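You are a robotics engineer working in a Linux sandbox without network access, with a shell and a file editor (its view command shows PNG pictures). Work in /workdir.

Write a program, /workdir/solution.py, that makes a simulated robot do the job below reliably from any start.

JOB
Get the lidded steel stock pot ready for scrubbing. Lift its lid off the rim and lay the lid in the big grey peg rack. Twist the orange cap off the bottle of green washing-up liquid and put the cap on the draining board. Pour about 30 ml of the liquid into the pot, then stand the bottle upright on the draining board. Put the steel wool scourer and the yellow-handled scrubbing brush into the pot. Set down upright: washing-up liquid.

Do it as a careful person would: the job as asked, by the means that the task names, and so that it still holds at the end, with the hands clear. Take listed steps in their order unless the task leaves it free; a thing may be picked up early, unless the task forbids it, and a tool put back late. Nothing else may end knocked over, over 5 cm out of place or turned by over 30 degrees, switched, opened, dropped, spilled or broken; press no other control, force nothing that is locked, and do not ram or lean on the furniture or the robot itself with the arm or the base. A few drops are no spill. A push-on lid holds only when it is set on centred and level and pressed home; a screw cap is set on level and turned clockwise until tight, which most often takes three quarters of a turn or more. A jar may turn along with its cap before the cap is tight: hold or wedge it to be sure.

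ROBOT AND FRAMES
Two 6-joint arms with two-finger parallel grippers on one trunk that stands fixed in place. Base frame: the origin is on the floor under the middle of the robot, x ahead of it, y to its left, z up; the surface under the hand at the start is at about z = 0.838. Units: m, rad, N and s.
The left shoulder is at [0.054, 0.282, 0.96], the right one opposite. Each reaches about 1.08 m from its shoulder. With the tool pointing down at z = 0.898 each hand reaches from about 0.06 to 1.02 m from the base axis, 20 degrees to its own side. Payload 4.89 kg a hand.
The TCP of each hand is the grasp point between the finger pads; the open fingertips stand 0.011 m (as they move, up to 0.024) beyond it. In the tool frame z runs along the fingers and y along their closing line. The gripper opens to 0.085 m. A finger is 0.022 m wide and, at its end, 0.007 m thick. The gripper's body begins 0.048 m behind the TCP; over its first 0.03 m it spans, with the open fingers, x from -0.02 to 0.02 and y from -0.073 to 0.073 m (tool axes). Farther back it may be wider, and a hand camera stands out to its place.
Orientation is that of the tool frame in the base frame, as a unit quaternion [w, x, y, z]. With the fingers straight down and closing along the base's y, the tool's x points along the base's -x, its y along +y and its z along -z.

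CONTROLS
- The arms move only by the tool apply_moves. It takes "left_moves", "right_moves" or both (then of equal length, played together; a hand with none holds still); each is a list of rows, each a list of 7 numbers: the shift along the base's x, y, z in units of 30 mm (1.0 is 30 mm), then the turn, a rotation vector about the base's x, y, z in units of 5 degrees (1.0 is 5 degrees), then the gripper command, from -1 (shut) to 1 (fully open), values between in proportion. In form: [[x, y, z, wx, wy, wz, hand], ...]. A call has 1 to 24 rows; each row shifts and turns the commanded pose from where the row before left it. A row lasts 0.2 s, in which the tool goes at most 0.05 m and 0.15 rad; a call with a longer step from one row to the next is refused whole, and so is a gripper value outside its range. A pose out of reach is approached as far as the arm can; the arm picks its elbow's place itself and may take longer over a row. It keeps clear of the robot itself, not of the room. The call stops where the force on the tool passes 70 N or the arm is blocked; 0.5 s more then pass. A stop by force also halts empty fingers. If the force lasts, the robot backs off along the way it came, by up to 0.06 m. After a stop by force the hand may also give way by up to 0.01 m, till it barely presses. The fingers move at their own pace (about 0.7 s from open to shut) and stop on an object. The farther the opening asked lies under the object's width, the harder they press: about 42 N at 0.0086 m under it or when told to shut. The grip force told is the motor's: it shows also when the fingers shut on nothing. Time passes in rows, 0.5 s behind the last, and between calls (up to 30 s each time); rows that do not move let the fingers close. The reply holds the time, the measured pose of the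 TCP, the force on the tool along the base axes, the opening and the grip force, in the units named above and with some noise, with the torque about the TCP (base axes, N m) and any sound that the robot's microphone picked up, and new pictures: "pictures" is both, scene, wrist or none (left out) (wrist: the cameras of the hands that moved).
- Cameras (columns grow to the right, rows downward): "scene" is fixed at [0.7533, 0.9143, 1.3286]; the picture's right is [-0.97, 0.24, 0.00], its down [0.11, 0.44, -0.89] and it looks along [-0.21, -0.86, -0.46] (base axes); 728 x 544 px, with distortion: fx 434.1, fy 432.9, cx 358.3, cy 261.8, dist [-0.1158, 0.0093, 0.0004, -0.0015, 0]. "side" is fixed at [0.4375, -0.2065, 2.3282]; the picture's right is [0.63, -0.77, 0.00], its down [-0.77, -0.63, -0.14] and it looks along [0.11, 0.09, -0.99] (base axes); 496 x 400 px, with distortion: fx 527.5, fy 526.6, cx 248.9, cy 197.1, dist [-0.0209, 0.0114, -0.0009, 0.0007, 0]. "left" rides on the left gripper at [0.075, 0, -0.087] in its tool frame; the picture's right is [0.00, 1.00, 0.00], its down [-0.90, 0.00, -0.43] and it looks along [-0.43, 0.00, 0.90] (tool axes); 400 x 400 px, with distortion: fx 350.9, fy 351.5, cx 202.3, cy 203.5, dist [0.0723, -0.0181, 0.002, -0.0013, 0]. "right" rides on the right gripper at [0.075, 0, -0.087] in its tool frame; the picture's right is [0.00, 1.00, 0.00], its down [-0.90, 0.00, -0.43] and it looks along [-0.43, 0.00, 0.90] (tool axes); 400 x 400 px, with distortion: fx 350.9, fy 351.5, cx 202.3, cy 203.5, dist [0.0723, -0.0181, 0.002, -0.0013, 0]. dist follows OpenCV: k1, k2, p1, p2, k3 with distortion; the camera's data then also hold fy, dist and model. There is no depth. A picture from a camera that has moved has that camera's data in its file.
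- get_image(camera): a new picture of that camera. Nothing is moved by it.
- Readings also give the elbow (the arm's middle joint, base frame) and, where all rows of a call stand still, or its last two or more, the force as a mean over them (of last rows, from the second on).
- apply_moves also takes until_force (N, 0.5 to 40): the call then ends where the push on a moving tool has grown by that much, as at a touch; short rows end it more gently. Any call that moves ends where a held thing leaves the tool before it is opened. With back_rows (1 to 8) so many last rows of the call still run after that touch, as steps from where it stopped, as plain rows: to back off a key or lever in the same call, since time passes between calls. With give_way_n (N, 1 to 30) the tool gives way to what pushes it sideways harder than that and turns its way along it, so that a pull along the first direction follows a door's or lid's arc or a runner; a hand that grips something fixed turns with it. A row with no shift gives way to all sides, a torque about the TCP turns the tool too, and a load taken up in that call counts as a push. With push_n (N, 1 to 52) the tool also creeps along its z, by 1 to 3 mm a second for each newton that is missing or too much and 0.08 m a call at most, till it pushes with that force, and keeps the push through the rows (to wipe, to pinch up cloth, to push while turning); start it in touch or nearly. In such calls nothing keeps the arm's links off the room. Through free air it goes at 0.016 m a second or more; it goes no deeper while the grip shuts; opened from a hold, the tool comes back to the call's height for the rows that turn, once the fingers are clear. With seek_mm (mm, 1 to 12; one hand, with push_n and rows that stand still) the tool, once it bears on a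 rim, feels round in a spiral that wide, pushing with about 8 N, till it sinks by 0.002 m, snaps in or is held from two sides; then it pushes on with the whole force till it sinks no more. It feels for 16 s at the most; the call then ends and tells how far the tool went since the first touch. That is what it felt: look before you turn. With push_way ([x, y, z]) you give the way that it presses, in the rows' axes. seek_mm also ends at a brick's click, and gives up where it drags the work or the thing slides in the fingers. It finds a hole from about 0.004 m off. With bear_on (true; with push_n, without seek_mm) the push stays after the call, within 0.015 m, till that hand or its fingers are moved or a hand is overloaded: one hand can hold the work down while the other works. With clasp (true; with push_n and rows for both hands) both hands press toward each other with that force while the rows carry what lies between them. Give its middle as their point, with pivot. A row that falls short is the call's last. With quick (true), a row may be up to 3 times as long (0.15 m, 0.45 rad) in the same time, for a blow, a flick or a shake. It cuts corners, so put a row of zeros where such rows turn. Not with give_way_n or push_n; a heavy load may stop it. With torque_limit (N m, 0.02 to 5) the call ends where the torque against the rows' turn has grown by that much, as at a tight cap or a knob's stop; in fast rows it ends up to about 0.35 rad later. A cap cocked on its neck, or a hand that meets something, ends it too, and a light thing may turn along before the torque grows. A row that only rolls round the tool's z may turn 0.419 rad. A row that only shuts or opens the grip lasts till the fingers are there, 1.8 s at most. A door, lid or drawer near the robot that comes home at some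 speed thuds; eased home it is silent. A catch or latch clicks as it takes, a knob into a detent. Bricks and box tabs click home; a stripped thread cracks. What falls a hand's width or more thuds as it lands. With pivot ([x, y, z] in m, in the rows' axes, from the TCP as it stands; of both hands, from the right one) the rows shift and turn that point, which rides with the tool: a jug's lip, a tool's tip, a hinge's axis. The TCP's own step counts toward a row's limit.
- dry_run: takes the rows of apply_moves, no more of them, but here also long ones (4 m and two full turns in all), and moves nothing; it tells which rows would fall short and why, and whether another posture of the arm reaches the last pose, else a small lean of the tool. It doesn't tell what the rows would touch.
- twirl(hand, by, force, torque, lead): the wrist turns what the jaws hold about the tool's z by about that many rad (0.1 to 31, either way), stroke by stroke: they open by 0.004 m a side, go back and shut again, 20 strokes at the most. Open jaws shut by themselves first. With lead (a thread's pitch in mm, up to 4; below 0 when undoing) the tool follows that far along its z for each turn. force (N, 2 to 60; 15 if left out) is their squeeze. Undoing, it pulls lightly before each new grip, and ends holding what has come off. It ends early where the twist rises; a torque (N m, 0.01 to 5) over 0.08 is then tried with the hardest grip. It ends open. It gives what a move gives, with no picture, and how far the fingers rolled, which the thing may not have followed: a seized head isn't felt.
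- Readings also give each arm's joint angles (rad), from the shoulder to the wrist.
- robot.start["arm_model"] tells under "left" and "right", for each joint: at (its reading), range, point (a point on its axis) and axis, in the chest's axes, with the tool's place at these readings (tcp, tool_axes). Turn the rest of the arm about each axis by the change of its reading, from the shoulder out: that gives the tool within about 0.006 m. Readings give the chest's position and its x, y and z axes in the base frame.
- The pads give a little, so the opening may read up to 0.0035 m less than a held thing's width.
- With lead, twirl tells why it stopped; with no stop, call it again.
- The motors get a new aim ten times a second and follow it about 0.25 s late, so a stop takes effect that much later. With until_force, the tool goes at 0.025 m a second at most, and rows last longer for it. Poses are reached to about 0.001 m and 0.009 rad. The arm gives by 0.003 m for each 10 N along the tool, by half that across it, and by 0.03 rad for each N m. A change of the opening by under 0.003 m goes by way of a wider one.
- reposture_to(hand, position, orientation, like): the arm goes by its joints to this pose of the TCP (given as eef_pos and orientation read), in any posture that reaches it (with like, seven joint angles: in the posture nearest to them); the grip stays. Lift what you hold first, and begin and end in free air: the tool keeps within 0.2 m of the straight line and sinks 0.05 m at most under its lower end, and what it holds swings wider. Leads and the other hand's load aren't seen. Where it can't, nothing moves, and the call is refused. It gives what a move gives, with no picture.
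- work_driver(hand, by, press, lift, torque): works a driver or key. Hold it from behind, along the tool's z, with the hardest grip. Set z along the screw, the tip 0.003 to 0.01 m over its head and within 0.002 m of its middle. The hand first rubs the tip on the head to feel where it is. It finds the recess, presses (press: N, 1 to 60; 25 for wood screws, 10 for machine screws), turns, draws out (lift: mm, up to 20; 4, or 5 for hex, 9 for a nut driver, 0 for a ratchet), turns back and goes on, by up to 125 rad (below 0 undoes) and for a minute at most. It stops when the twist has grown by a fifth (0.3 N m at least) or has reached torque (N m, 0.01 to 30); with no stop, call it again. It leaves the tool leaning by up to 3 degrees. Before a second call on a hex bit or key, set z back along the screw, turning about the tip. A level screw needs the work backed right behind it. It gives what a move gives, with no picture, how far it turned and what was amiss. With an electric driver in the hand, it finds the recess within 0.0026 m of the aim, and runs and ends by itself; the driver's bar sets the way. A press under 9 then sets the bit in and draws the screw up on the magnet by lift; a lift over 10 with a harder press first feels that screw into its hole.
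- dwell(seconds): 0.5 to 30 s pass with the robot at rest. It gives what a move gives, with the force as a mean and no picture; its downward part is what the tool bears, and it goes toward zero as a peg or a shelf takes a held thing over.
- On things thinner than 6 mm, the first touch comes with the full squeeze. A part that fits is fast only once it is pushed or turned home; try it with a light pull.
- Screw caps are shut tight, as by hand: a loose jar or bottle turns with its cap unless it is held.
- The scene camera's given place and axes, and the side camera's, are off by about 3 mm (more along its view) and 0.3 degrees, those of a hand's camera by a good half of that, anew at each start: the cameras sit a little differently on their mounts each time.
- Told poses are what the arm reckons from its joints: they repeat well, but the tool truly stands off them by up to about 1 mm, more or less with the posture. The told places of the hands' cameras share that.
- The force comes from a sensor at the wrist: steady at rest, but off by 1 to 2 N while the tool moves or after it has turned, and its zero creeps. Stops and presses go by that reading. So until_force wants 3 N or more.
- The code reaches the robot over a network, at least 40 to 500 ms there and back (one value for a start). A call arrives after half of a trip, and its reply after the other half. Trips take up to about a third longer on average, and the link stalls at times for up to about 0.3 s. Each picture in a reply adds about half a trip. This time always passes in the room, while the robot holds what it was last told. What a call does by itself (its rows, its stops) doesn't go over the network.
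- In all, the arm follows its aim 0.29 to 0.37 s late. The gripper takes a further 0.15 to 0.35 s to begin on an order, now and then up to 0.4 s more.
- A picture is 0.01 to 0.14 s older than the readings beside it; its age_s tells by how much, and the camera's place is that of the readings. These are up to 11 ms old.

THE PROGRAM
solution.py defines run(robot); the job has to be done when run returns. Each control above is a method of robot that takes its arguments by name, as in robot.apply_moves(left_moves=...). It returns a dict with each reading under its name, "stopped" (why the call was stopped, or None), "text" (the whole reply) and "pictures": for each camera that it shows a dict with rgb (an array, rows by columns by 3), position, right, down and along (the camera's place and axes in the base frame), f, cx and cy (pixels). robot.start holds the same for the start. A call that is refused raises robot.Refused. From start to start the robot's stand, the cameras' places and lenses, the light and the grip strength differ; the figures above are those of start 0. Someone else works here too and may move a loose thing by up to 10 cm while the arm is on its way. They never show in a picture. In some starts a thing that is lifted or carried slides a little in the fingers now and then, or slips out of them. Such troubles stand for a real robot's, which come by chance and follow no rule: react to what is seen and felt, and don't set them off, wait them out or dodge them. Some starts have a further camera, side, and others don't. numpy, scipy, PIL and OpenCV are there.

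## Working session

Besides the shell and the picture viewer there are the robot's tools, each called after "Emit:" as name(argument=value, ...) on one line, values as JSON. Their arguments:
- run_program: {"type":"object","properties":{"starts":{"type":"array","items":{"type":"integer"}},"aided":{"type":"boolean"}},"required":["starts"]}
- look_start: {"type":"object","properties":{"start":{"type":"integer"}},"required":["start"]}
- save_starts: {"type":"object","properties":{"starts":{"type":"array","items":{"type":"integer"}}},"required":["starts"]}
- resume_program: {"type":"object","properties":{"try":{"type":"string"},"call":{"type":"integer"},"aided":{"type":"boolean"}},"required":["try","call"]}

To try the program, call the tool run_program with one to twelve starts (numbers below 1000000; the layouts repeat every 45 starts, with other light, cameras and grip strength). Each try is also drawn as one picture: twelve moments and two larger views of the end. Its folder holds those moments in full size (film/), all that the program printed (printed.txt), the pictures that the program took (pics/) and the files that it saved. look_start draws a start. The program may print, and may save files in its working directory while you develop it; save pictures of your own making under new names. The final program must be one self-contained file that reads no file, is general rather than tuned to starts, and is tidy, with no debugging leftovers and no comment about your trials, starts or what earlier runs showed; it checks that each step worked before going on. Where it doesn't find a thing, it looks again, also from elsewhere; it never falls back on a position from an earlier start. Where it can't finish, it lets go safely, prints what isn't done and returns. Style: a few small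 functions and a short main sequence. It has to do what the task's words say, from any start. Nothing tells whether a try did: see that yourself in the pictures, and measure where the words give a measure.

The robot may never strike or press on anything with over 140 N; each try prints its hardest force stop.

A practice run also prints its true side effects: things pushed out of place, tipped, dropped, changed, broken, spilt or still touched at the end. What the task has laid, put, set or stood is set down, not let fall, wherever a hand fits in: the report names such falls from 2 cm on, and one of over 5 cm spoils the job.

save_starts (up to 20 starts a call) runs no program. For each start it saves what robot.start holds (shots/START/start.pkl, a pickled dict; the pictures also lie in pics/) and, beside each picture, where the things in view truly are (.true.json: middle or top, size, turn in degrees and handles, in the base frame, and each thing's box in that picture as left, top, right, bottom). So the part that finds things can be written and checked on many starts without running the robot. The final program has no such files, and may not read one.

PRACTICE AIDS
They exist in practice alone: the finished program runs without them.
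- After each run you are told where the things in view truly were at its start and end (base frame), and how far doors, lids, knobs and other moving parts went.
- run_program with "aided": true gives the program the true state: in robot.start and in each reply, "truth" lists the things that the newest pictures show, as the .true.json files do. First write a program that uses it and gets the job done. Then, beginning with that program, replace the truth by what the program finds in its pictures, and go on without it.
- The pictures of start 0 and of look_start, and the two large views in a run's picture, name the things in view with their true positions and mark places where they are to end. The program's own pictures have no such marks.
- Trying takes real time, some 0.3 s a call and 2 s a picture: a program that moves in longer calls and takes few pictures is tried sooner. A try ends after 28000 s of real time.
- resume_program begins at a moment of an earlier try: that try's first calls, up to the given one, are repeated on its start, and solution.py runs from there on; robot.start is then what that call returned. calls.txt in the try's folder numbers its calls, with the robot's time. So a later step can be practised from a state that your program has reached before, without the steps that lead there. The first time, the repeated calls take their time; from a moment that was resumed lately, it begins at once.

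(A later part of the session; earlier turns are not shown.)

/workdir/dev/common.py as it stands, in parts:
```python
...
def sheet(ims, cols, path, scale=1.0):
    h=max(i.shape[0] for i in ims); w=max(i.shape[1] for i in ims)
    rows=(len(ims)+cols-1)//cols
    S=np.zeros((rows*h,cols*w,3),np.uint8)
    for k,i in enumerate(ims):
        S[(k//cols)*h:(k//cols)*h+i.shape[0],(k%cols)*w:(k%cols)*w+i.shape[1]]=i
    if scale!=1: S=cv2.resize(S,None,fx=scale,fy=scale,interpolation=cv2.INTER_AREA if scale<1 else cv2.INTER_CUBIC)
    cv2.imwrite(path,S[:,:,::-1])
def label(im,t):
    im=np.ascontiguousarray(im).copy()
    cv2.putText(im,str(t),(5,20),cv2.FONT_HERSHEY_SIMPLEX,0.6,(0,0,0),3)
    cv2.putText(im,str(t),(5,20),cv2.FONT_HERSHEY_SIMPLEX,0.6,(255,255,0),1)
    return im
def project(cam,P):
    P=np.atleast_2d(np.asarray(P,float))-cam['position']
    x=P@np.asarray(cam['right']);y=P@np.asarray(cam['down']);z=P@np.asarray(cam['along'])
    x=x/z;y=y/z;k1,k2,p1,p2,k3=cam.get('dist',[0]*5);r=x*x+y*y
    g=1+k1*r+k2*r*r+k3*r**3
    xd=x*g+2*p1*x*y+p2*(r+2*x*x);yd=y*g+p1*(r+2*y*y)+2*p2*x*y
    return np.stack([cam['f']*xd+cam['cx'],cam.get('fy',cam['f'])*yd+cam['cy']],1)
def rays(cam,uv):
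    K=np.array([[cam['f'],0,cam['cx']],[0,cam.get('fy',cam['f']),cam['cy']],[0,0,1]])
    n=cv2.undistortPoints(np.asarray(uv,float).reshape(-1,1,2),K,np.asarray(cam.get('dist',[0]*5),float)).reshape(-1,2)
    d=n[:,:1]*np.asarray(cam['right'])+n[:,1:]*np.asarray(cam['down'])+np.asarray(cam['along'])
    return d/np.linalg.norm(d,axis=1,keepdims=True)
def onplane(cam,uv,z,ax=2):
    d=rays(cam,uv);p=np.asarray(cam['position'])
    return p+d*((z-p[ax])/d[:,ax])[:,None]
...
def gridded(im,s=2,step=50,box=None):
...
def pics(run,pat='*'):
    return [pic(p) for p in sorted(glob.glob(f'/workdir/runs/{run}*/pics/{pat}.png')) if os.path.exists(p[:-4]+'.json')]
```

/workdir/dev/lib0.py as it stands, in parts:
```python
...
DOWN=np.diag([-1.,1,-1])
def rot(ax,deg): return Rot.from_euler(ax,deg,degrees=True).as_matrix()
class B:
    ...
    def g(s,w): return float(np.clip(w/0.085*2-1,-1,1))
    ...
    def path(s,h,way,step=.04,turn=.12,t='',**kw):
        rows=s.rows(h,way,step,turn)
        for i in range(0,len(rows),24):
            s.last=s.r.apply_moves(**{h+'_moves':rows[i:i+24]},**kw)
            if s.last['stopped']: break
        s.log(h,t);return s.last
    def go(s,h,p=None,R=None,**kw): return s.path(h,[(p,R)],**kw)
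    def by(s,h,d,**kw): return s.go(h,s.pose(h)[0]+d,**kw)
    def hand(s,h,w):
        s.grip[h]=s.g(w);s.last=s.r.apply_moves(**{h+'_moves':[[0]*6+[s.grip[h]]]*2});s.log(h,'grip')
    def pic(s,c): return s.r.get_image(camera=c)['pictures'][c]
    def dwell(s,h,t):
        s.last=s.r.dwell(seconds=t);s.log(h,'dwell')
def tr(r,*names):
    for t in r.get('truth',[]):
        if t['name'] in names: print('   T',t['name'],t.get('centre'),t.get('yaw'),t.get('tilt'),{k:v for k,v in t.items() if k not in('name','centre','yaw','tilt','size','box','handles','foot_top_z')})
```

View /workdir/view/crops.png

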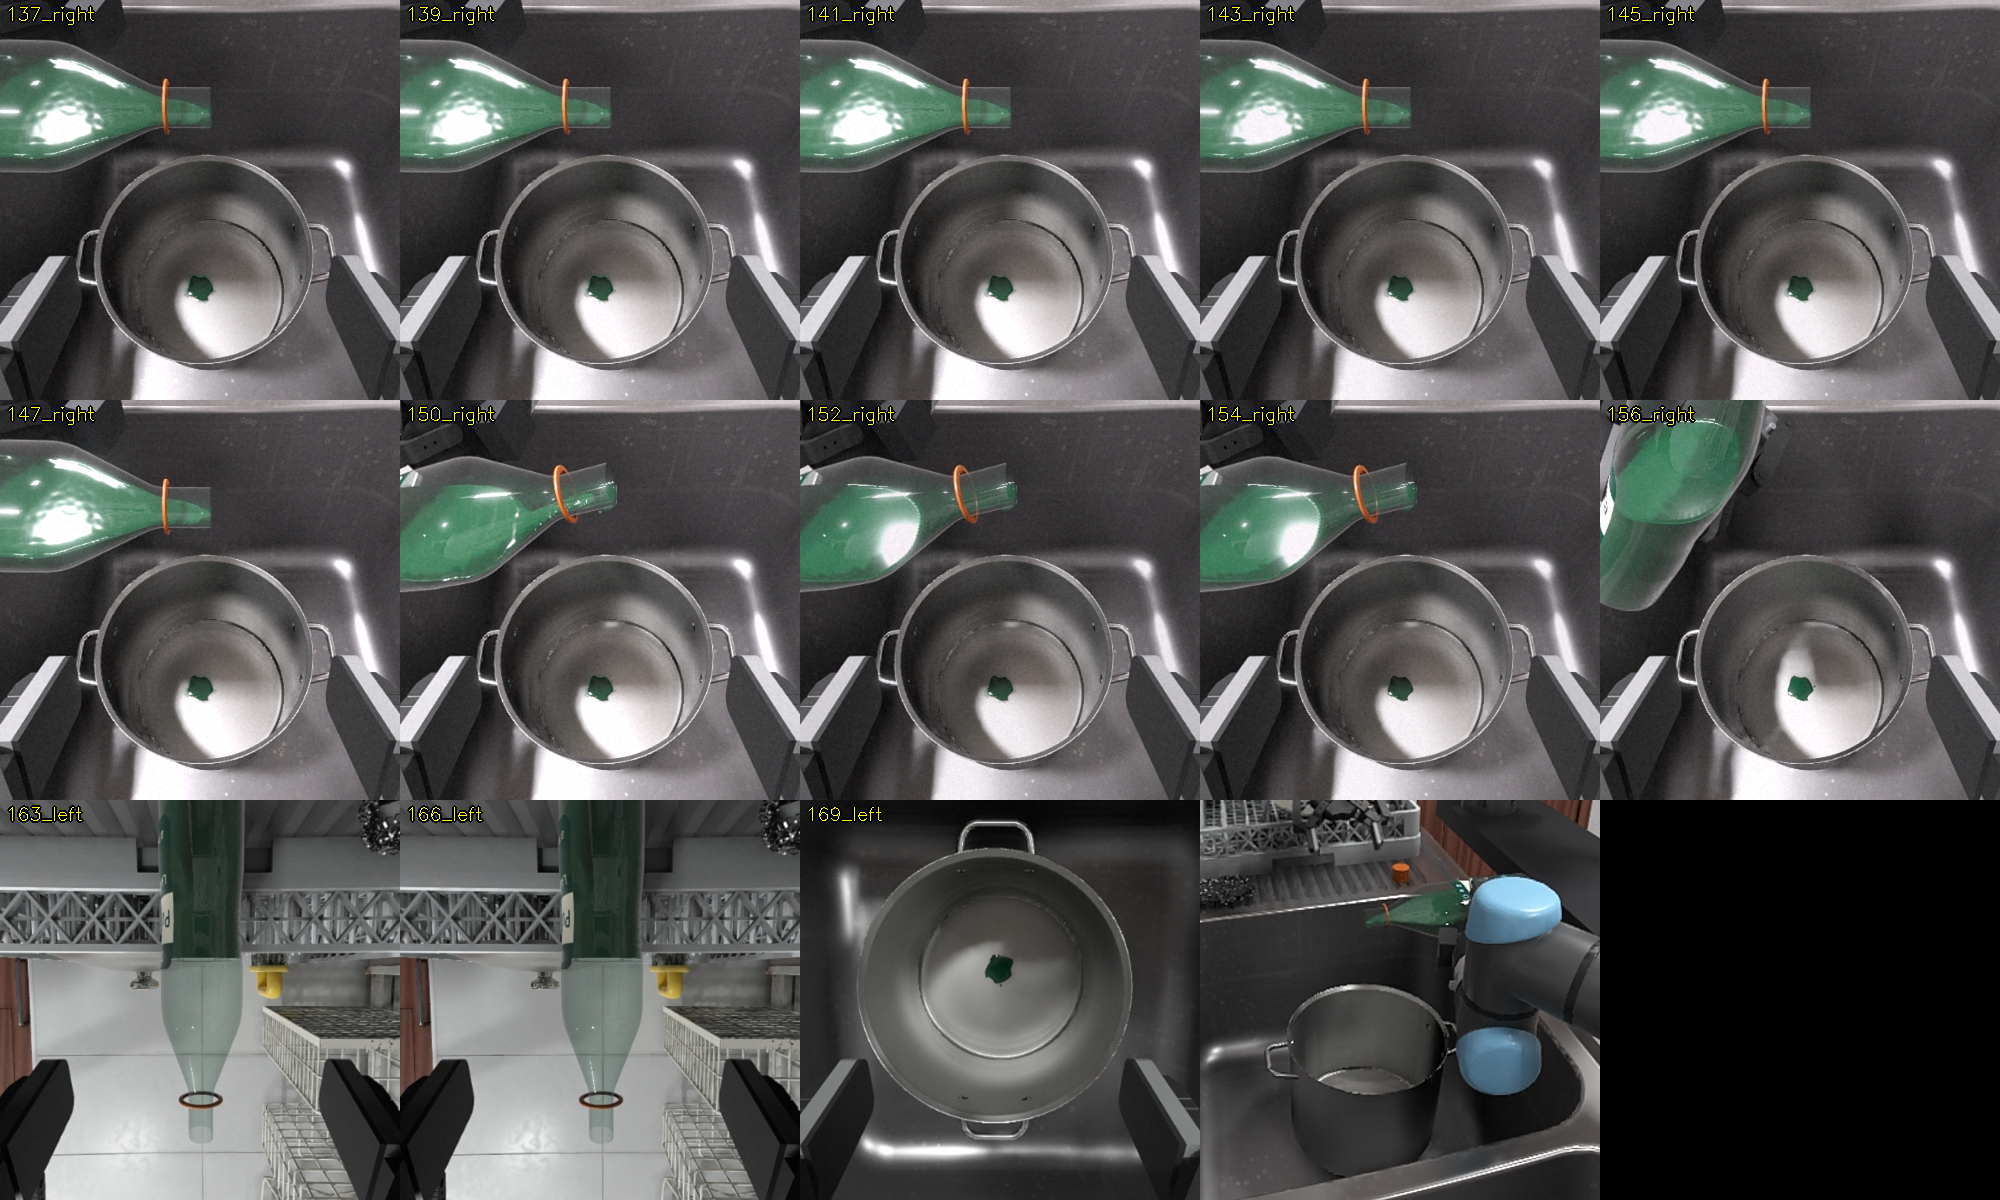

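```bash
cd /workdir; cat > dev/e6.py <<'E'
def green(p,y0=205):
    a=cv2.GaussianBlur(p['rgb'],(0,0),1).astype(int);g=(a[...,1]-np.maximum(a[...,0],a[...,2])>6);return int(g[y0:,120:300].sum())
def run(robot):
    b=B(robot);L,R='left','right'
    S=rot('z',-90)@DOWN;H=rot('x',-70)@S
    m=H.T@np.array([0,-.006,.159])
    def at(mouth,t):
        Rr=rot('y',t)@H
        return np.array(mouth)-Rr@m,Rr
    M=[.61,.32,.95]
    tr(robot.get_image(camera=R),'washing-up liquid')
    for t in (89,90,91,92,92,93,93,94,94,95,95,96,97,98,100,102,104):
        t0=time.time()
        b.path(L,[at(M,t)],turn=.04,t=t);r=robot.get_image(camera=R);p=r['pictures'][R];print(green(p),time.time()-t0);tr(r,'washing-up liquid')
        if green(p)>2500: break
    b.path(L,[at([.61,.32,.97],72)],turn=.14);b.pic(R);b.dwell(L,2);print(green(b.pic(R)))
    b.path(L,[at([.61,.32,1.05],50)],step=.02,turn=.06)
    V=rot('y',-65)@DOWN
    b.path(R,[([.45,.0,1.1],S),([.42,.0,1.1],DOWN),([.47,.03,1.02],rot('z',45)@V)])
    b.path(L,[at([.61,.32,1.09],35),at([.61,.32,1.1],15),at([.62,.18,1.13],0)],step=.02,turn=.06)
    tr(robot.get_image(camera=R),'washing-up liquid')
    b.go(R,[.52,.08,1.02],rot('z',45)@V);b.pic(R)
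    b.go(R,[.46,.18,1.02],V);tr(robot.get_image(camera=R),'washing-up liquid')
    b.go(R,[.44,.01,1.02],V)
    b.path(L,[at([.63,.01,1.111],0)],step=.02,turn=.06);tr(robot.get_image(camera=R),'washing-up liquid')
    b.by(L,[0,0,-.04],until_force=5);b.hand(L,.085)
    b.path(L,[([.63,.09,.93],H),([.63,.16,1.0],H)]);tr(robot.get_image(camera=L),'washing-up liquid')
E
cat dev/lib0.py dev/e6.py > solution.py
```

```text
(no output)
```

Emit:
resume_program(try="005_start0", call=105, aided=true)

```text
start 0: the program ran to its end; ended at 226 s after 33 calls; force stops 0; side effects: none; picture: runs/007_start0/film.png
truly, at the start (base frame, m): stock pot lid middle [0.596, 0.313, 0.768], turned -90.0 degrees; grey peg rack top [0.634, -0.316, 0.852], turned -90.0 degrees; washing-up liquid middle [0.63, 0.01, 0.96], turned -90.0 degrees; stock pot middle [0.604, 0.317, 0.65], turned 0.0 degrees; draining board top [0.64, -0.25, 0.84], turned -90.0 degrees; steel wool scourer middle [0.8, 0.01, 0.854], turned 0.0 degrees; scrubbing brush middle [0.76, -0.417, 0.967], turned -90.0 degrees; lid middle [0.63, 0.01, 1.071], turned -90.0 degrees
truly, at the end (base frame, m): stock pot lid middle [0.551, -0.229, 0.955], turned -90.0 degrees; washing-up liquid middle [0.63, 0.014, 0.96], turned -95.0 degrees; stock pot middle [0.604, 0.317, 0.65], turned 0.0 degrees; steel wool scourer middle [0.8, 0.01, 0.854], turned 0.0 degrees; stock pot top [0.609, 0.319, 0.559], turned 0.0 degrees; scrubbing brush middle [0.76, -0.417, 0.967], turned -90.0 degrees; lid middle [0.46, 0.02, 0.853], turned 77.0 degrees; green-backed sponge middle [0.988, 0.065, 1.025]; worn yellow sponge middle [0.982, 0.126, 0.862]; grey peg rack middle [0.634, -0.316, 0.891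], turned -90.0 degrees; swing spout middle [0.927, 0.408, 1.15], turned to 0.0 degrees (shut 0.0, open 125.0)
truly, parts that move: swing spout turns from 0 (shut) to 125 (open) degrees: 0 at the start, 0 to 0 on the way, 0 at the end
69873
   T washing-up liquid [0.485, 0.321, 0.948] -91.0 89 {}
186.3 90 left [0.4502, 0.3264, 0.9509] F [1.5, -3.0, -7.7] M [-0.4, 0.15, -0.31] gap 0.0533 40.8  
533 6.969686508178711
   T washing-up liquid [0.484, 0.321, 0.951] -91.0 90 {}
187.6 91 left [0.4511, 0.3252, 0.952] F [1.4, -3.1, -7.9] M [-0.42, 0.15, -0.31] gap 0.0533 41.1  
535 6.476118087768555
   T washing-up liquid [0.485, 0.32, 0.951] -91.0 91 {}
188.9 92 left [0.4518, 0.3262, 0.9555] F [1.6, -3.3, -7.9] M [-0.42, 0.15, -0.34] gap 0.0533 41.3  
516 5.658867835998535
   T washing-up liquid [0.485, 0.321, 0.954] -91.0 92 {}
190.1 92 left [0.4507, 0.3265, 0.9558] F [2.0, -3.4, -8.0] M [-0.45, 0.23, -0.37] gap 0.0533 40.5  
977 30.011014223098755
   T washing-up liquid [0.484, 0.321, 0.954] -91.0 93 {}
191.4 93 left [0.4516, 0.3254, 0.9582] F [1.1, -2.8, -7.4] M [-0.43, 0.2, -0.24] gap 0.0533 40.8  
3687 69.09435963630676
   T washing-up liquid [0.485, 0.32, 0.957] -91.0 93 {}
193.1  left [0.4583, 0.326, 0.9214] F [1.3, -2.6, -6.3] M [-0.27, 0.05, -0.26] gap 0.0533 41.0  
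196.1 dwell left [0.4582, 0.326, 0.9215] F [1.4, -2.5, -6.4] M [-0.28, 0.05, -0.28] gap 0.0533 40.7  
8800
198.5  left [0.4882, 0.3264, 0.9475] F [0.9, -1.6, -6.2] M [-0.24, 0.01, -0.17] gap 0.0533 40.7  
207.0  right [0.4707, 0.0302, 1.0196] F [1.1, -3.9, 0.9] M [0.11, 0.16, 0.43] gap 0.0853 0.0  
211.6  left [0.6203, 0.1858, 0.9712] F [-0.4, 0.8, -4.3] M [-0.08, -0.02, 0.05] gap 0.0533 41.0  
   T washing-up liquid [0.62, 0.182, 1.001] -94.0 0 {}
213.1  right [0.5204, 0.0794, 1.0198] F [0.3, -4.6, 0.7] M [0.16, 0.1, 0.44] gap 0.0853 0.0  
215.6  right [0.4603, 0.1806, 1.02] F [1.3, -2.1, 1.4] M [0.06, 0.28, 0.27] gap 0.0853 0.0  
   T washing-up liquid [0.62, 0.182, 1.001] -94.0 0 {}
217.6  right [0.4391, 0.0098, 1.0194] F [1.5, -1.4, 1.5] M [0.03, 0.32, 0.17] gap 0.0853 0.1  
220.2  left [0.6297, 0.0168, 0.9513] F [-0.4, 0.5, -4.4] M [-0.07, -0.02, 0.03] gap 0.0533 41.0  
   T washing-up liquid [0.629, 0.013, 0.981] -95.0 0 {}
222.5  left [0.6301, 0.0167, 0.9309] F [-0.1, -0.2, -2.6] M [0.06, 0.01, 0.0] gap 0.0533 41.0 stopped in row 2 (left hand): the force on the tool changed by as much as was asked; the commanded pose now lies on the row's line, as far along as the tool got 
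224.3 grip left [0.6301, 0.0167, 0.9308] F [0.0, -0.3, -0.1] M [0.02, 0.0, 0.0] gap 0.0853 0.1  
226.1  left [0.6295, 0.1601, 0.9992] F [0.2, -0.5, -0.9] M [-0.1, -0.01, -0.03] gap 0.0853 0.0  
   T washing-up liquid [0.63, 0.014, 0.96] -95.0 0 {}
```

```bash
cd /workdir; cut -c1-70 runs/007*/printed.txt | head -30; cd dev; python3 -c "
from common import *
A=pics('007');P=[p for p in A if p['rgb'].shape[1]==400]
sheet([label(p['rgb'],p['name']) for p in P],5,'../view/crops.png',.9)"
```

```text
   T washing-up liquid [0.484, 0.319, 0.946] -91.0 88 {}
184.7 89 left [0.4512, 0.3261, 0.9472] F [1.8, -3.2, -8.1] M [-0.43, 0
535 5.794074535369873
   T washing-up liquid [0.485, 0.321, 0.948] -91.0 89 {}
186.3 90 left [0.4502, 0.3264, 0.9509] F [1.5, -3.0, -7.7] M [-0.4, 0.
533 6.969686508178711
   T washing-up liquid [0.484, 0.321, 0.951] -91.0 90 {}
187.6 91 left [0.4511, 0.3252, 0.952] F [1.4, -3.1, -7.9] M [-0.42, 0.
535 6.476118087768555
   T washing-up liquid [0.485, 0.32, 0.951] -91.0 91 {}
188.9 92 left [0.4518, 0.3262, 0.9555] F [1.6, -3.3, -7.9] M [-0.42, 0
516 5.658867835998535
   T washing-up liquid [0.485, 0.321, 0.954] -91.0 92 {}
190.1 92 left [0.4507, 0.3265, 0.9558] F [2.0, -3.4, -8.0] M [-0.45, 0
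977 30.011014223098755
   T washing-up liquid [0.484, 0.321, 0.954] -91.0 93 {}
191.4 93 left [0.4516, 0.3254, 0.9582] F [1.1, -2.8, -7.4] M [-0.43, 0
3687 69.09435963630676
   T washing-up liquid [0.485, 0.32, 0.957] -91.0 93 {}
193.1  left [0.4583, 0.326, 0.9214] F [1.3, -2.6, -6.3] M [-0.27, 0.05
196.1 dwell left [0.4582, 0.326, 0.9215] F [1.4, -2.5, -6.4] M [-0.28,
8800
198.5  left [0.4882, 0.3264, 0.9475] F [0.9, -1.6, -6.2] M [-0.24, 0.0
207.0  right [0.4707, 0.0302, 1.0196] F [1.1, -3.9, 0.9] M [0.11, 0.16
211.6  left [0.6203, 0.1858, 0.9712] F [-0.4, 0.8, -4.3] M [-0.08, -0.
   T washing-up liquid [0.62, 0.182, 1.001] -94.0 0 {}
213.1  right [0.5204, 0.0794, 1.0198] F [0.3, -4.6, 0.7] M [0.16, 0.1,
215.6  right [0.4603, 0.1806, 1.02] F [1.3, -2.1, 1.4] M [0.06, 0.28, 
   T washing-up liquid [0.62, 0.182, 1.001] -94.0 0 {}
217.6  right [0.4391, 0.0098, 1.0194] F [1.5, -1.4, 1.5] M [0.03, 0.32
```

View /workdir/view/crops.png

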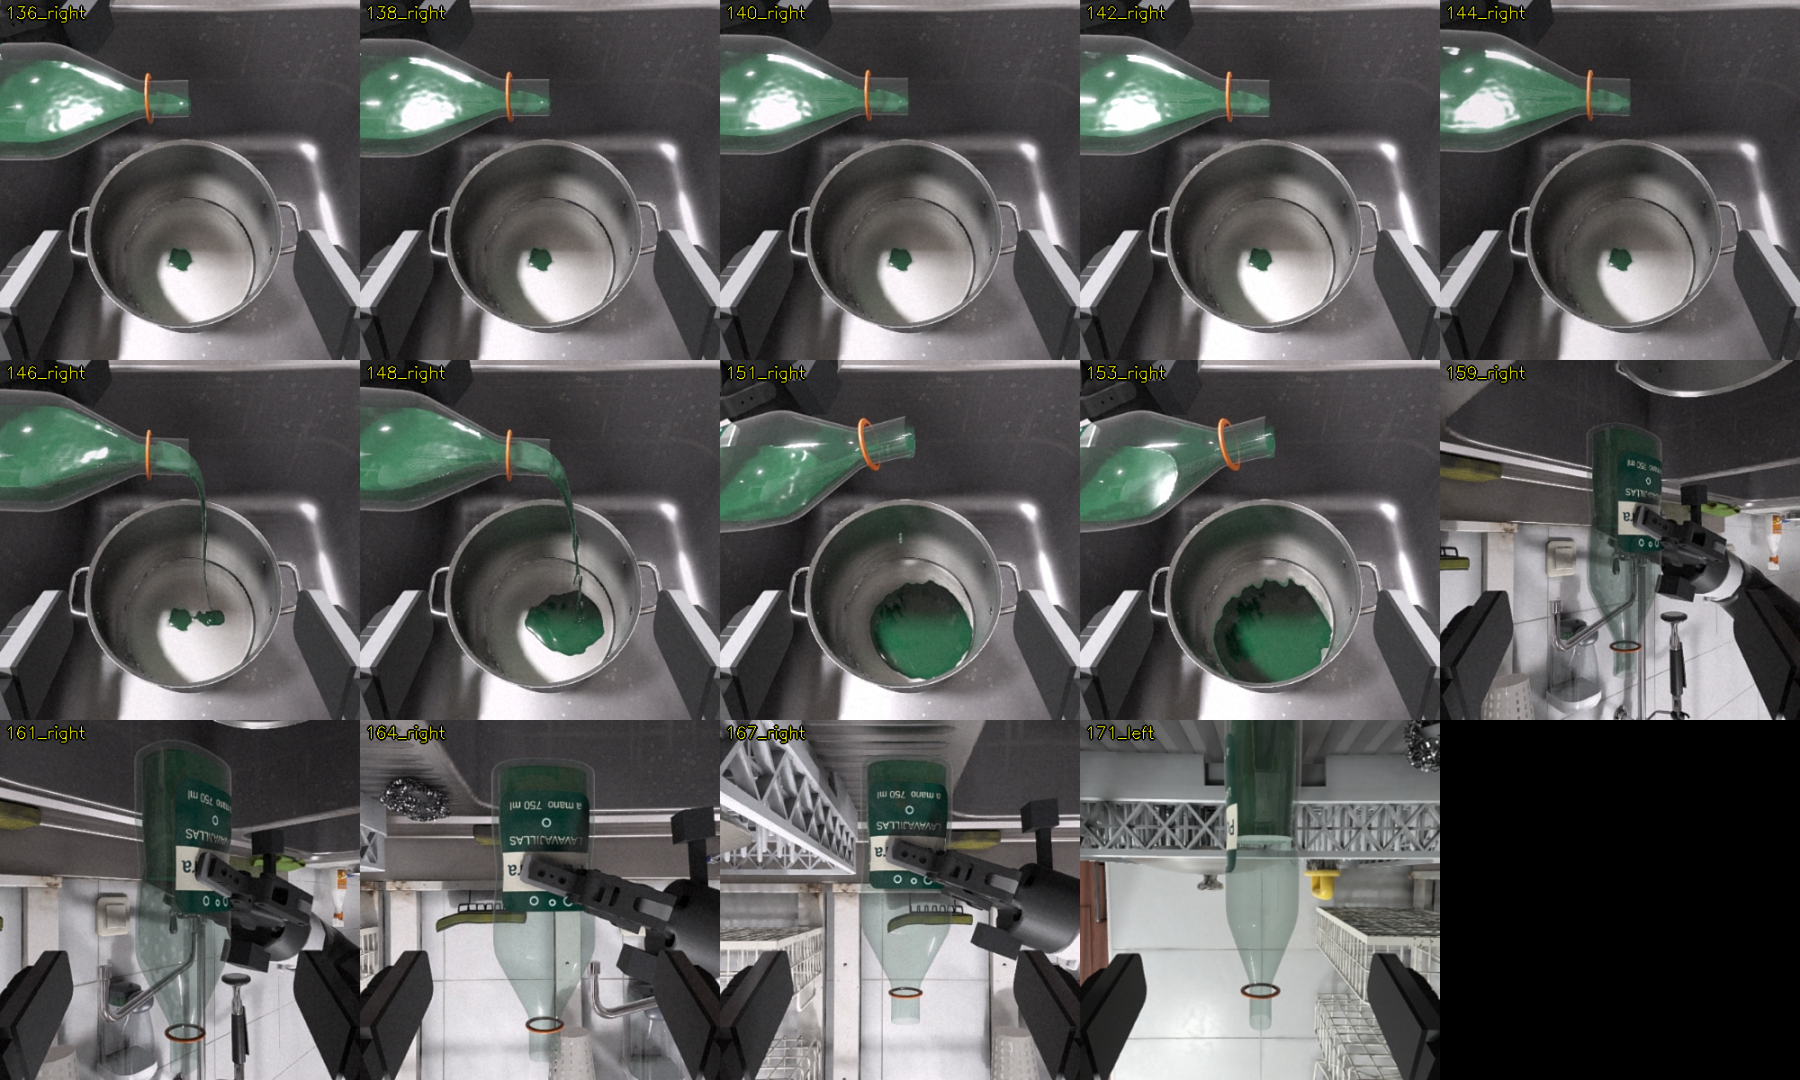

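```bash
cd /workdir/dev; python3 -c "
from common import *
np.set_printoptions(precision=4,suppress=True)
l=pic('../runs/003_start0/pics/054_left.png');r=pic('../runs/002_start0/pics/009_right.png');t=pic('../runs/003_start0/pics/074_right.png');l2=pic('../runs/003_start0/pics/056_left.png')
def ortho(cam,o,a,b,res,n):
    U,V=np.meshgrid(np.arange(n[0])*res,np.arange(n[1])*res)
    P=np.array(o)+U[...,None]*np.array(a)+V[...,None]*np.array(b)
    uv=project(cam,P.reshape(-1,3)).reshape(*U.shape,2).astype(np.float32)
    return cv2.remap(cam['rgb'],uv[...,0],uv[...,1],cv2.INTER_CUBIC)
sheet([gridded(l['rgb'],4,20,(220,140,400,300)),gridded(r['rgb'],3,20,(50,185,290,400)),gridded(ortho(t,[.63-.04,.01-.045,.9515],[0,1,0],[1,0,0],.000125,(720,640)),1,80),gridded(ortho(l2,[.715,-.37,1.02],[1,0,0],[0,0,-1],.0002,(500,640)),1,50)],2,'../view/crops.png')
"; cat >> common.py <<'E'
def ortho(cam,o,a,b,res,n):
    U,V=np.meshgrid(np.arange(n[0])*res,np.arange(n[1])*res)
    P=np.array(o)+U[...,None]*np.array(a)+V[...,None]*np.array(b)
    uv=project(cam,P.reshape(-1,3)).reshape(*U.shape,2).astype(np.float32)
    return cv2.remap(cam['rgb'],uv[...,0],uv[...,1],cv2.INTER_CUBIC)
np.set_printoptions(precision=4,suppress=True,linewidth=200)
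E
```

```text
(no output)
```

View /workdir/view/crops.png

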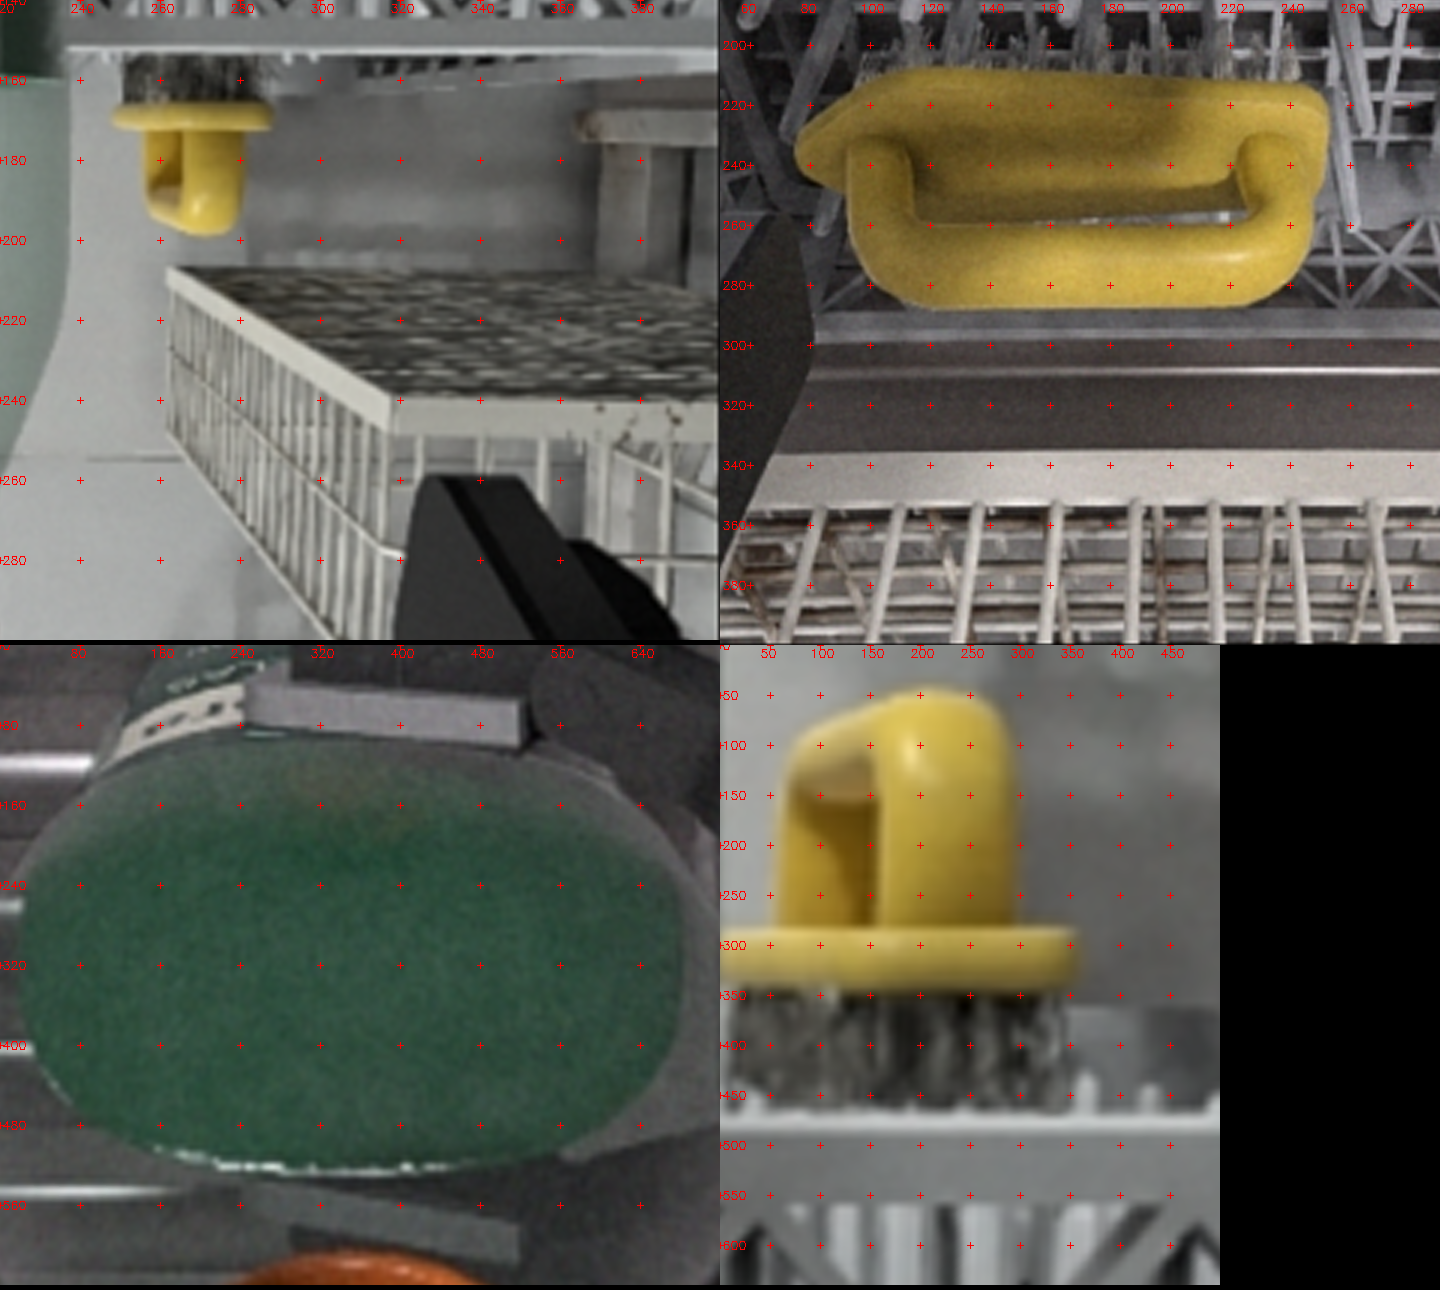

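```bash
cd /workdir/dev; python3 -c "
from common import *
l=pic('../runs/003_start0/pics/054_left.png');r=pic('../runs/002_start0/pics/009_right.png')
for uv in [(317.5,239.5),(262,206.5)]:
  a=rays(l,uv)[0];b=rays(r,(180,335))[0]
  s=np.linalg.solve(np.array([a[[0,2]],-b[[0,2]]]).T,(r['position']-l['position'])[[0,2]]);print(l['position']+s[0]*a)
print(onplane(r,[(93,262),(114,262),(225,262),(247,262),(170,260),(170,288)],1.0),onplane(r,[(75,236),(252,236)],.96))
"; cd ..; tail -2 runs/007_start0/calls.txt; cat > dev/e7.py <<'E'
def run(robot):
    b=B(robot);L,R='left','right'
    S=rot('z',-90)@DOWN;H=rot('x',-70)@S
    SC,BR='steel wool scourer','scrubbing brush'
    b.path(R,[([.42,-.05,1.1],DOWN),([.5,-.36,1.15],DOWN)]);b.pic(R)
    T=rot('x',-8)@DOWN
    b.path(L,[([.65,.22,1.08],S),([.72,.18,1.08],DOWN),([.8,.1,1.05],T),([.8,.025,.97],T)]);b.pic(L)
    b.go(L,[.8,.018,.91],T);b.pic(L)
    b.go(L,[.8,.011,.866],T,until_force=5);tr(robot.get_image(camera=L),SC);b.pic('scene')
    b.hand(L,0);tr(robot.get_image(camera=L),SC)
    b.go(L,[.8,.025,.97],T);tr(robot.get_image(camera=L),SC)
    P=rot('x',-10)@rot('y',3)@DOWN
    b.path(L,[([.78,.2,.97],DOWN),([.62,.30,.92],DOWN),([.62,.30,.8],DOWN)]);b.pic(L)
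    b.path(L,[([.62,.285,.68],P),([.62,.265,.62],P)],step=.015);b.pic(L)
    b.go(L,[.62,.262,.57],P,until_force=4);tr(robot.get_image(camera='scene'),SC,'stock pot')
    b.hand(L,.085);tr(robot.get_image(camera=L),SC,'stock pot')
    b.path(L,[([.62,.27,.62],P),([.62,.285,.68],P),([.62,.30,.8],DOWN),([.62,.35,1.05],DOWN)]);tr(robot.get_image(camera=L),SC,'stock pot')
    G=rot('y',-60)@S;z=G[:,2];g=np.array([.76,-.405,1.0])-.005*z
    b.hand(R,.045)
    b.path(R,[([.58,-.38,1.12],S),(g-.12*z,G)]);b.pic(R)
    b.go(R,g-.05*z,G,until_force=5);b.pic(R)
    b.go(R,g,G,until_force=4);tr(robot.get_image(camera=R),BR);b.pic('scene')
    b.hand(R,0);tr(robot.get_image(camera=R),BR)
    b.go(R,g+[-.012,0,.012],G,until_force=6)
    b.go(R,g+[-.06,0,.03],G,step=.01);tr(robot.get_image(camera=R),BR)
    K=rot('z',-20)@G
    b.path(R,[([.6,-.38,1.12],G),([.5,-.2,1.14],G),([.51,.04,1.08],K),([.52,.045,.945],K)]);tr(robot.get_image(camera=R),BR)
    b.by(R,[0,0,-.05],until_force=4);b.pic('scene')
    b.hand(R,.045);tr(robot.get_image(camera=R),BR)
    b.by(R,-.08*K[:,2],step=.02);tr(robot.get_image(camera=R),BR)
    b.path(R,[([.4,-.2,1.2],S)])
    b.path(L,[([.52,.2,1.1],rot('z',-20)@S),([.525,.04,1.05],rot('z',-20)@S)]);r=robot.get_image(camera=L)
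    t=[t for t in r['truth'] if t['name']==BR][0];g=np.array(t['handles'][0]);Q=rot('z',t['yaw']+90)@S
    b.hand(L,.06);b.go(L,g+[0,0,.05],Q);b.pic(L);b.go(L,g+[0,0,-.002],Q,until_force=4);b.hand(L,0);b.pic(L)
    b.by(L,[0,0,.05]);tr(robot.get_image(camera=L),BR)
    P=rot('x',3)@rot('y',2)@DOWN
    b.path(L,[([.53,.22,1.0],Q),([.6,.34,.97],DOWN),([.615,.34,.86],P)]);b.pic(L)
    b.path(L,[([.618,.345,.68],P)],step=.015);b.pic(L)
    b.go(L,[.618,.352,.61],P,until_force=4);tr(robot.get_image(camera='scene'),BR,'stock pot')
    b.hand(L,.05);tr(robot.get_image(camera=L),BR,SC,'stock pot')
    b.path(L,[([.62,.34,.8],DOWN),([.6,.32,.95],rot('y',15)@DOWN)]);tr(robot.get_image(camera=L),BR,SC,'stock pot')
E
cat dev/lib0.py dev/e7.py > solution.py
```

```text
[ 0.7749 -0.1656  1.0448]
[ 0.7744 -0.5688  1.0451]
[[ 0.7435 -0.469   1.    ]
 [ 0.7438 -0.4524  1.    ]
 [ 0.7443 -0.3634  1.    ]
 [ 0.7443 -0.3458  1.    ]
 [ 0.7417 -0.4075  1.    ]
 [ 0.7784 -0.4098  1.    ]] [[ 0.7549 -0.4971  0.96  ]
 [ 0.7557 -0.3365  0.96  ]]
137 226.1 s apply_moves
138 226.3 s get_image
```

Emit:
resume_program(try="007_start0", call=138, aided=true)

```text
start 0: the program ran to its end; ended at 332 s after 66 calls; force stops 0; side effects: none; picture: runs/008_start0/film.png
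truly, at the start (base frame, m): stock pot lid middle [0.596, 0.313, 0.768], turned -90.0 degrees; grey peg rack top [0.634, -0.316, 0.852], turned -90.0 degrees; washing-up liquid middle [0.63, 0.01, 0.96], turned -90.0 degrees; stock pot middle [0.604, 0.317, 0.65], turned 0.0 degrees; draining board top [0.64, -0.25, 0.84], turned -90.0 degrees; steel wool scourer middle [0.8, 0.01, 0.854], turned 0.0 degrees; scrubbing brush middle [0.76, -0.417, 0.967], turned -90.0 degrees; lid middle [0.63, 0.01, 1.071], turned -90.0 degrees
truly, at the end (base frame, m): stock pot lid middle [0.551, -0.229, 0.955], turned -90.0 degrees; washing-up liquid middle [0.63, 0.013, 0.96], turned -93.0 degrees; stock pot middle [0.605, 0.309, 0.65], turned -1.0 degrees; steel wool scourer middle [0.593, 0.24, 0.571], turned -172.0 degrees; stock pot top [0.61, 0.311, 0.559], turned -1.0 degrees; scrubbing brush middle [0.624, 0.35, 0.603], turned -2.0 degrees; lid middle [0.46, 0.02, 0.853], turned 77.0 degrees; swing spout middle [0.927, 0.408, 1.15], turned to 0.0 degrees (shut 0.0, open 125.0); cold tap lever middle [0.967, 0.517, 0.91], turned to 100.0 degrees (shut 0.0, open 100.0); grey peg rack middle [0.634, -0.316, 0.891], turned -90.0 degrees; spout tap lever middle [0.978, 0.509, 1.037], turned to 0.0 degrees (shut 0.0, open 100.0); worn yellow sponge middle [0.982, 0.126, 0.862]
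truly, parts that move: swing spout turns from 0 (shut) to 125 (open) degrees: 0 at the start, 0 to 0 on the way, 0 at the end; soap button slides from 0 (shut) to 12 (open) mm: -0 at the start, -0 to -0 on the way, -0 at the end; sink lamp switch turns from -5 (shut) to 5 (open) degrees: 5 at the start, 5 to 5 on the way, 5 at the end; spout tap lever turns from 0 (shut) to 100 (open) degrees: 0 at the start, 0 to 0 on the way, 0 at the end; cold tap lever turns from 0 (shut) to 100 (open) degrees: 100 at the start, 100 to 100 on the way, 100 at the end
0.0445, 0.9191] F [0.2, 0.1, 0.0] M [-0.05, -0.01, 0.02] gap 0.0209 41.6 stopped in row 2 (right hand): the force on the tool changed by as much as was asked; the commanded pose now lies on the row's line, as far along as the tool got 
294.8 grip right [0.5197, 0.0445, 0.9192] F [0.0, -0.3, 0.1] M [0.02, 0.01, 0.03] gap 0.0446 0.0  
   T scrubbing brush [0.518, 0.032, 0.882] -110.0 0 {}
296.7  right [0.4539, 0.0683, 0.9592] F [0.5, 0.2, 0.0] M [0.0, 0.02, -0.05] gap 0.0446 0.1  
   T scrubbing brush [0.518, 0.032, 0.882] -110.0 0 {}
299.8  right [0.3995, -0.1994, 1.2002] F [0.5, 2.5, 1.0] M [-0.34, 0.01, 0.02] gap 0.0446 0.0  
305.0  left [0.5239, 0.0399, 1.0503] F [-1.4, 3.7, -1.7] M [-0.45, -0.15, -0.01] gap 0.0853 0.0  
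307.0 grip left [0.5242, 0.0403, 1.0501] F [-1.4, 3.3, -1.4] M [-0.39, -0.16, -0.01] gap 0.0601 0.1  
308.4  left [0.5207, 0.0412, 0.9656] F [-1.7, 3.6, -1.3] M [-0.43, -0.19, -0.01] gap 0.0601 0.0  
311.6  left [0.5214, 0.041, 0.9128] F [0.2, 0.3, 0.8] M [-0.05, 0.02, 0.01] gap 0.0601 0.1  
313.4 grip left [0.5214, 0.041, 0.913] F [0.1, 0.3, 0.8] M [-0.06, 0.0, -0.01] gap 0.0256 41.7  
314.9  left [0.5211, 0.0406, 0.9625] F [0.1, -0.2, -1.5] M [0.06, 0.0, -0.01] gap 0.0256 41.4  
   T scrubbing brush [0.518, 0.031, 0.931] -110.0 0 {}
320.7  left [0.6159, 0.3404, 0.8594] F [0.5, -3.6, 1.1] M [0.42, 0.03, 0.0] gap 0.0256 41.8  
324.2  left [0.6182, 0.3452, 0.6797] F [0.2, -3.7, 1.2] M [0.43, -0.03, 0.0] gap 0.0256 42.0  
327.2  left [0.6175, 0.3489, 0.6397] F [0.2, -0.4, -1.6] M [0.04, 0.04, -0.01] gap 0.0256 41.5 stopped in row 2 (left hand): the force on the tool changed by as much as was asked; the commanded pose now lies on the row's line, as far along as the tool got 
   T stock pot [0.605, 0.309, 0.65] -1.0 3 {}
   T stock pot None -1.0 None {'top': [0.61, 0.311, 0.559]}
   T scrubbing brush [0.626, 0.351, 0.609] 0.0 4 {}
329.1 grip left [0.6177, 0.349, 0.64] F [0.3, 0.2, -0.5] M [-0.04, 0.05, -0.01] gap 0.0504 0.0  
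   T stock pot [0.605, 0.309, 0.65] -1.0 3 {}
   T steel wool scourer [0.601, 0.249, 0.572] -145.0 3 {}
   T stock pot None -1.0 None {'top': [0.61, 0.311, 0.559]}
   T scrubbing brush [0.624, 0.35, 0.603] -2.0 3 {}
332.1  left [0.6004, 0.3201, 0.9498] F [-0.3, -0.2, -0.7] M [0.02, 0.0, 0.0] gap 0.0504 0.1  
   T stock pot [0.605, 0.309, 0.65] -1.0 3 {}
   T steel wool scourer [0.593, 0.24, 0.571] -172.0 3 {}
   T stock pot None -1.0 None {'top': [0.61, 0.311, 0.559]}
   T scrubbing brush [0.624, 0.35, 0.603] -2.0 3 {}
```

```bash
cd /workdir; cut -c1-130 runs/008*/printed.txt | head -48; cd dev; python3 -c "
from common import *
A=pics('008');P=[p for p in A if p['rgb'].shape[1]==400]
sheet([label(p['rgb'],p['name']) for p in P],7,'../view/crops.png',.7)"
```

```text
231.1  right [0.5003, -0.3595, 1.15] F [-0.1, 0.3, -0.2] M [-0.04, -0.01, 0.0] gap 0.0853 0.1  
239.2  left [0.7999, 0.0242, 0.9707] F [-3.2, -3.4, 2.3] M [0.51, -0.44, 0.08] gap 0.0853 0.0  
240.6  left [0.8005, 0.0181, 0.9094] F [-3.1, -3.2, 2.7] M [0.51, -0.44, 0.09] gap 0.0853 0.1  
243.4  left [0.7997, 0.0111, 0.8654] F [-0.1, 0.2, 0.2] M [-0.02, 0.0, 0.0] gap 0.0853 0.0  
   T steel wool scourer [0.8, 0.01, 0.854] 0.0 0 {}
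246.4 grip left [0.7998, 0.0114, 0.8659] F [-0.2, 0.1, 0.0] M [-0.01, -0.01, 0.01] gap 0.0648 41.4  
   T steel wool scourer [0.8, 0.01, 0.854] 0.0 0 {}
248.1  left [0.8007, 0.0245, 0.9697] F [0.4, 0.1, -0.6] M [-0.02, 0.06, -0.02] gap 0.0648 41.9  
   T steel wool scourer [0.801, 0.023, 0.959] 1.0 0 {}
251.8  left [0.62, 0.2998, 0.8003] F [-0.4, 0.2, 0.6] M [-0.03, -0.03, 0.01] gap 0.0648 41.3  
255.6  left [0.6206, 0.2656, 0.6198] F [0.3, 0.2, -0.3] M [-0.03, 0.05, -0.01] gap 0.0648 41.2  
258.5  left [0.6198, 0.2631, 0.5849] F [0.1, 0.6, 0.1] M [-0.02, -0.03, 0.02] gap 0.0648 41.7 stopped in row 2 (left hand): the fo
   T stock pot [0.605, 0.316, 0.65] 0.0 3 {}
   T steel wool scourer [0.619, 0.261, 0.574] 0.0 2 {}
   T stock pot None 0.0 None {'top': [0.609, 0.319, 0.559]}
260.6 grip left [0.6199, 0.2632, 0.5852] F [-1.0, 1.3, 0.3] M [-0.08, -0.12, -0.02] gap 0.0853 0.0  
   T stock pot [0.607, 0.307, 0.65] -1.0 3 {}
   T steel wool scourer [0.622, 0.254, 0.572] 2.0 5 {}
   T stock pot None -1.0 None {'top': [0.61, 0.311, 0.559]}
264.4  left [0.6196, 0.35, 1.0492] F [-1.0, -0.2, 0.0] M [0.04, -0.16, -0.02] gap 0.0853 0.2  
   T stock pot [0.606, 0.308, 0.65] -1.0 3 {}
   T steel wool scourer [0.604, 0.262, 0.574] 5.0 3 {}
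   T stock pot None -1.0 None {'top': [0.61, 0.312, 0.559]}
266.5 grip right [0.5001, -0.3595, 1.1502] F [0.1, -0.1, -0.1] M [0.02, 0.0, 0.01] gap 0.0454 0.0  
272.0  right [0.6518, -0.406, 1.0625] F [-3.3, 0.4, -3.5] M [-0.03, -0.51, -0.08] gap 0.0454 0.0  
275.9  right [0.7122, -0.4047, 1.0265] F [0.2, -0.1, 0.0] M [0.0, 0.01, 0.02] gap 0.0454 0.0  
278.9  right [0.7557, -0.4045, 1.0025] F [0.2, -0.3, 0.1] M [0.02, 0.02, 0.03] gap 0.0454 0.1  
   T scrubbing brush [0.76, -0.417, 0.967] -90.0 0 {}
281.3 grip right [0.7556, -0.4045, 1.0027] F [0.2, 0.1, 0.8] M [0.01, -0.03, 0.0] gap 0.0216 41.4  
   T scrubbing brush [0.76, -0.417, 0.967] -90.0 0 {}
283.0  right [0.744, -0.4061, 1.0143] F [0.1, 0.2, -1.7] M [-0.02, -0.05, -0.03] gap 0.0216 41.8  
285.0  right [0.6954, -0.4041, 1.0324] F [0.7, 0.1, -1.4] M [0.0, 0.01, 0.0] gap 0.0216 42.2  
   T scrubbing brush [0.699, -0.416, 0.997] -90.0 0 {}
290.3  right [0.5199, 0.0448, 0.9447] F [0.0, 1.1, -0.3] M [-0.04, 0.1, -0.11] gap 0.0212 42.2  
   T scrubbing brush [0.518, 0.032, 0.909] -110.0 4 {}
292.8  right [0.5198, 0.0445, 0.9191] F [0.2, 0.1, 0.0] M [-0.05, -0.01, 0.02] gap 0.0209 41.6 stopped in row 2 (right hand): the 
294.8 grip right [0.5197, 0.0445, 0.9192] F [0.0, -0.3, 0.1] M [0.02, 0.01, 0.03] gap 0.0446 0.0  
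   T scrubbing brush [0.518, 0.032, 0.882] -110.0 0 {}
296.7  right [0.4539, 0.0683, 0.9592] F [0.5, 0.2, 0.0] M [0.0, 0.02, -0.05] gap 0.0446 0.1  
   T scrubbing brush [0.518, 0.032, 0.882] -110.0 0 {}
299.8  right [0.3995, -0.1994, 1.2002] F [0.5, 2.5, 1.0] M [-0.34, 0.01, 0.02] gap 0.0446 0.0  
305.0  left [0.5239, 0.0399, 1.0503] F [-1.4, 3.7, -1.7] M [-0.45, -0.15, -0.01] gap 0.0853 0.0  
307.0 grip left [0.5242, 0.0403, 1.0501] F [-1.4, 3.3, -1.4] M [-0.39, -0.16, -0.01] gap 0.0601 0.1  
308.4  left [0.5207, 0.0412, 0.9656] F [-1.7, 3.6, -1.3] M [-0.43, -0.19, -0.01] gap 0.0601 0.0  
311.6  left [0.5214, 0.041, 0.9128] F [0.2, 0.3, 0.8] M [-0.05, 0.02, 0.01] gap 0.0601 0.1  
313.4 grip left [0.5214, 0.041, 0.913] F [0.1, 0.3, 0.8] M [-0.06, 0.0, -0.01] gap 0.0256 41.7  
314.9  left [0.5211, 0.0406, 0.9625] F [0.1, -0.2, -1.5] M [0.06, 0.0, -0.01] gap 0.0256 41.4  
   T scrubbing brush [0.518, 0.031, 0.931] -110.0 0 {}
```

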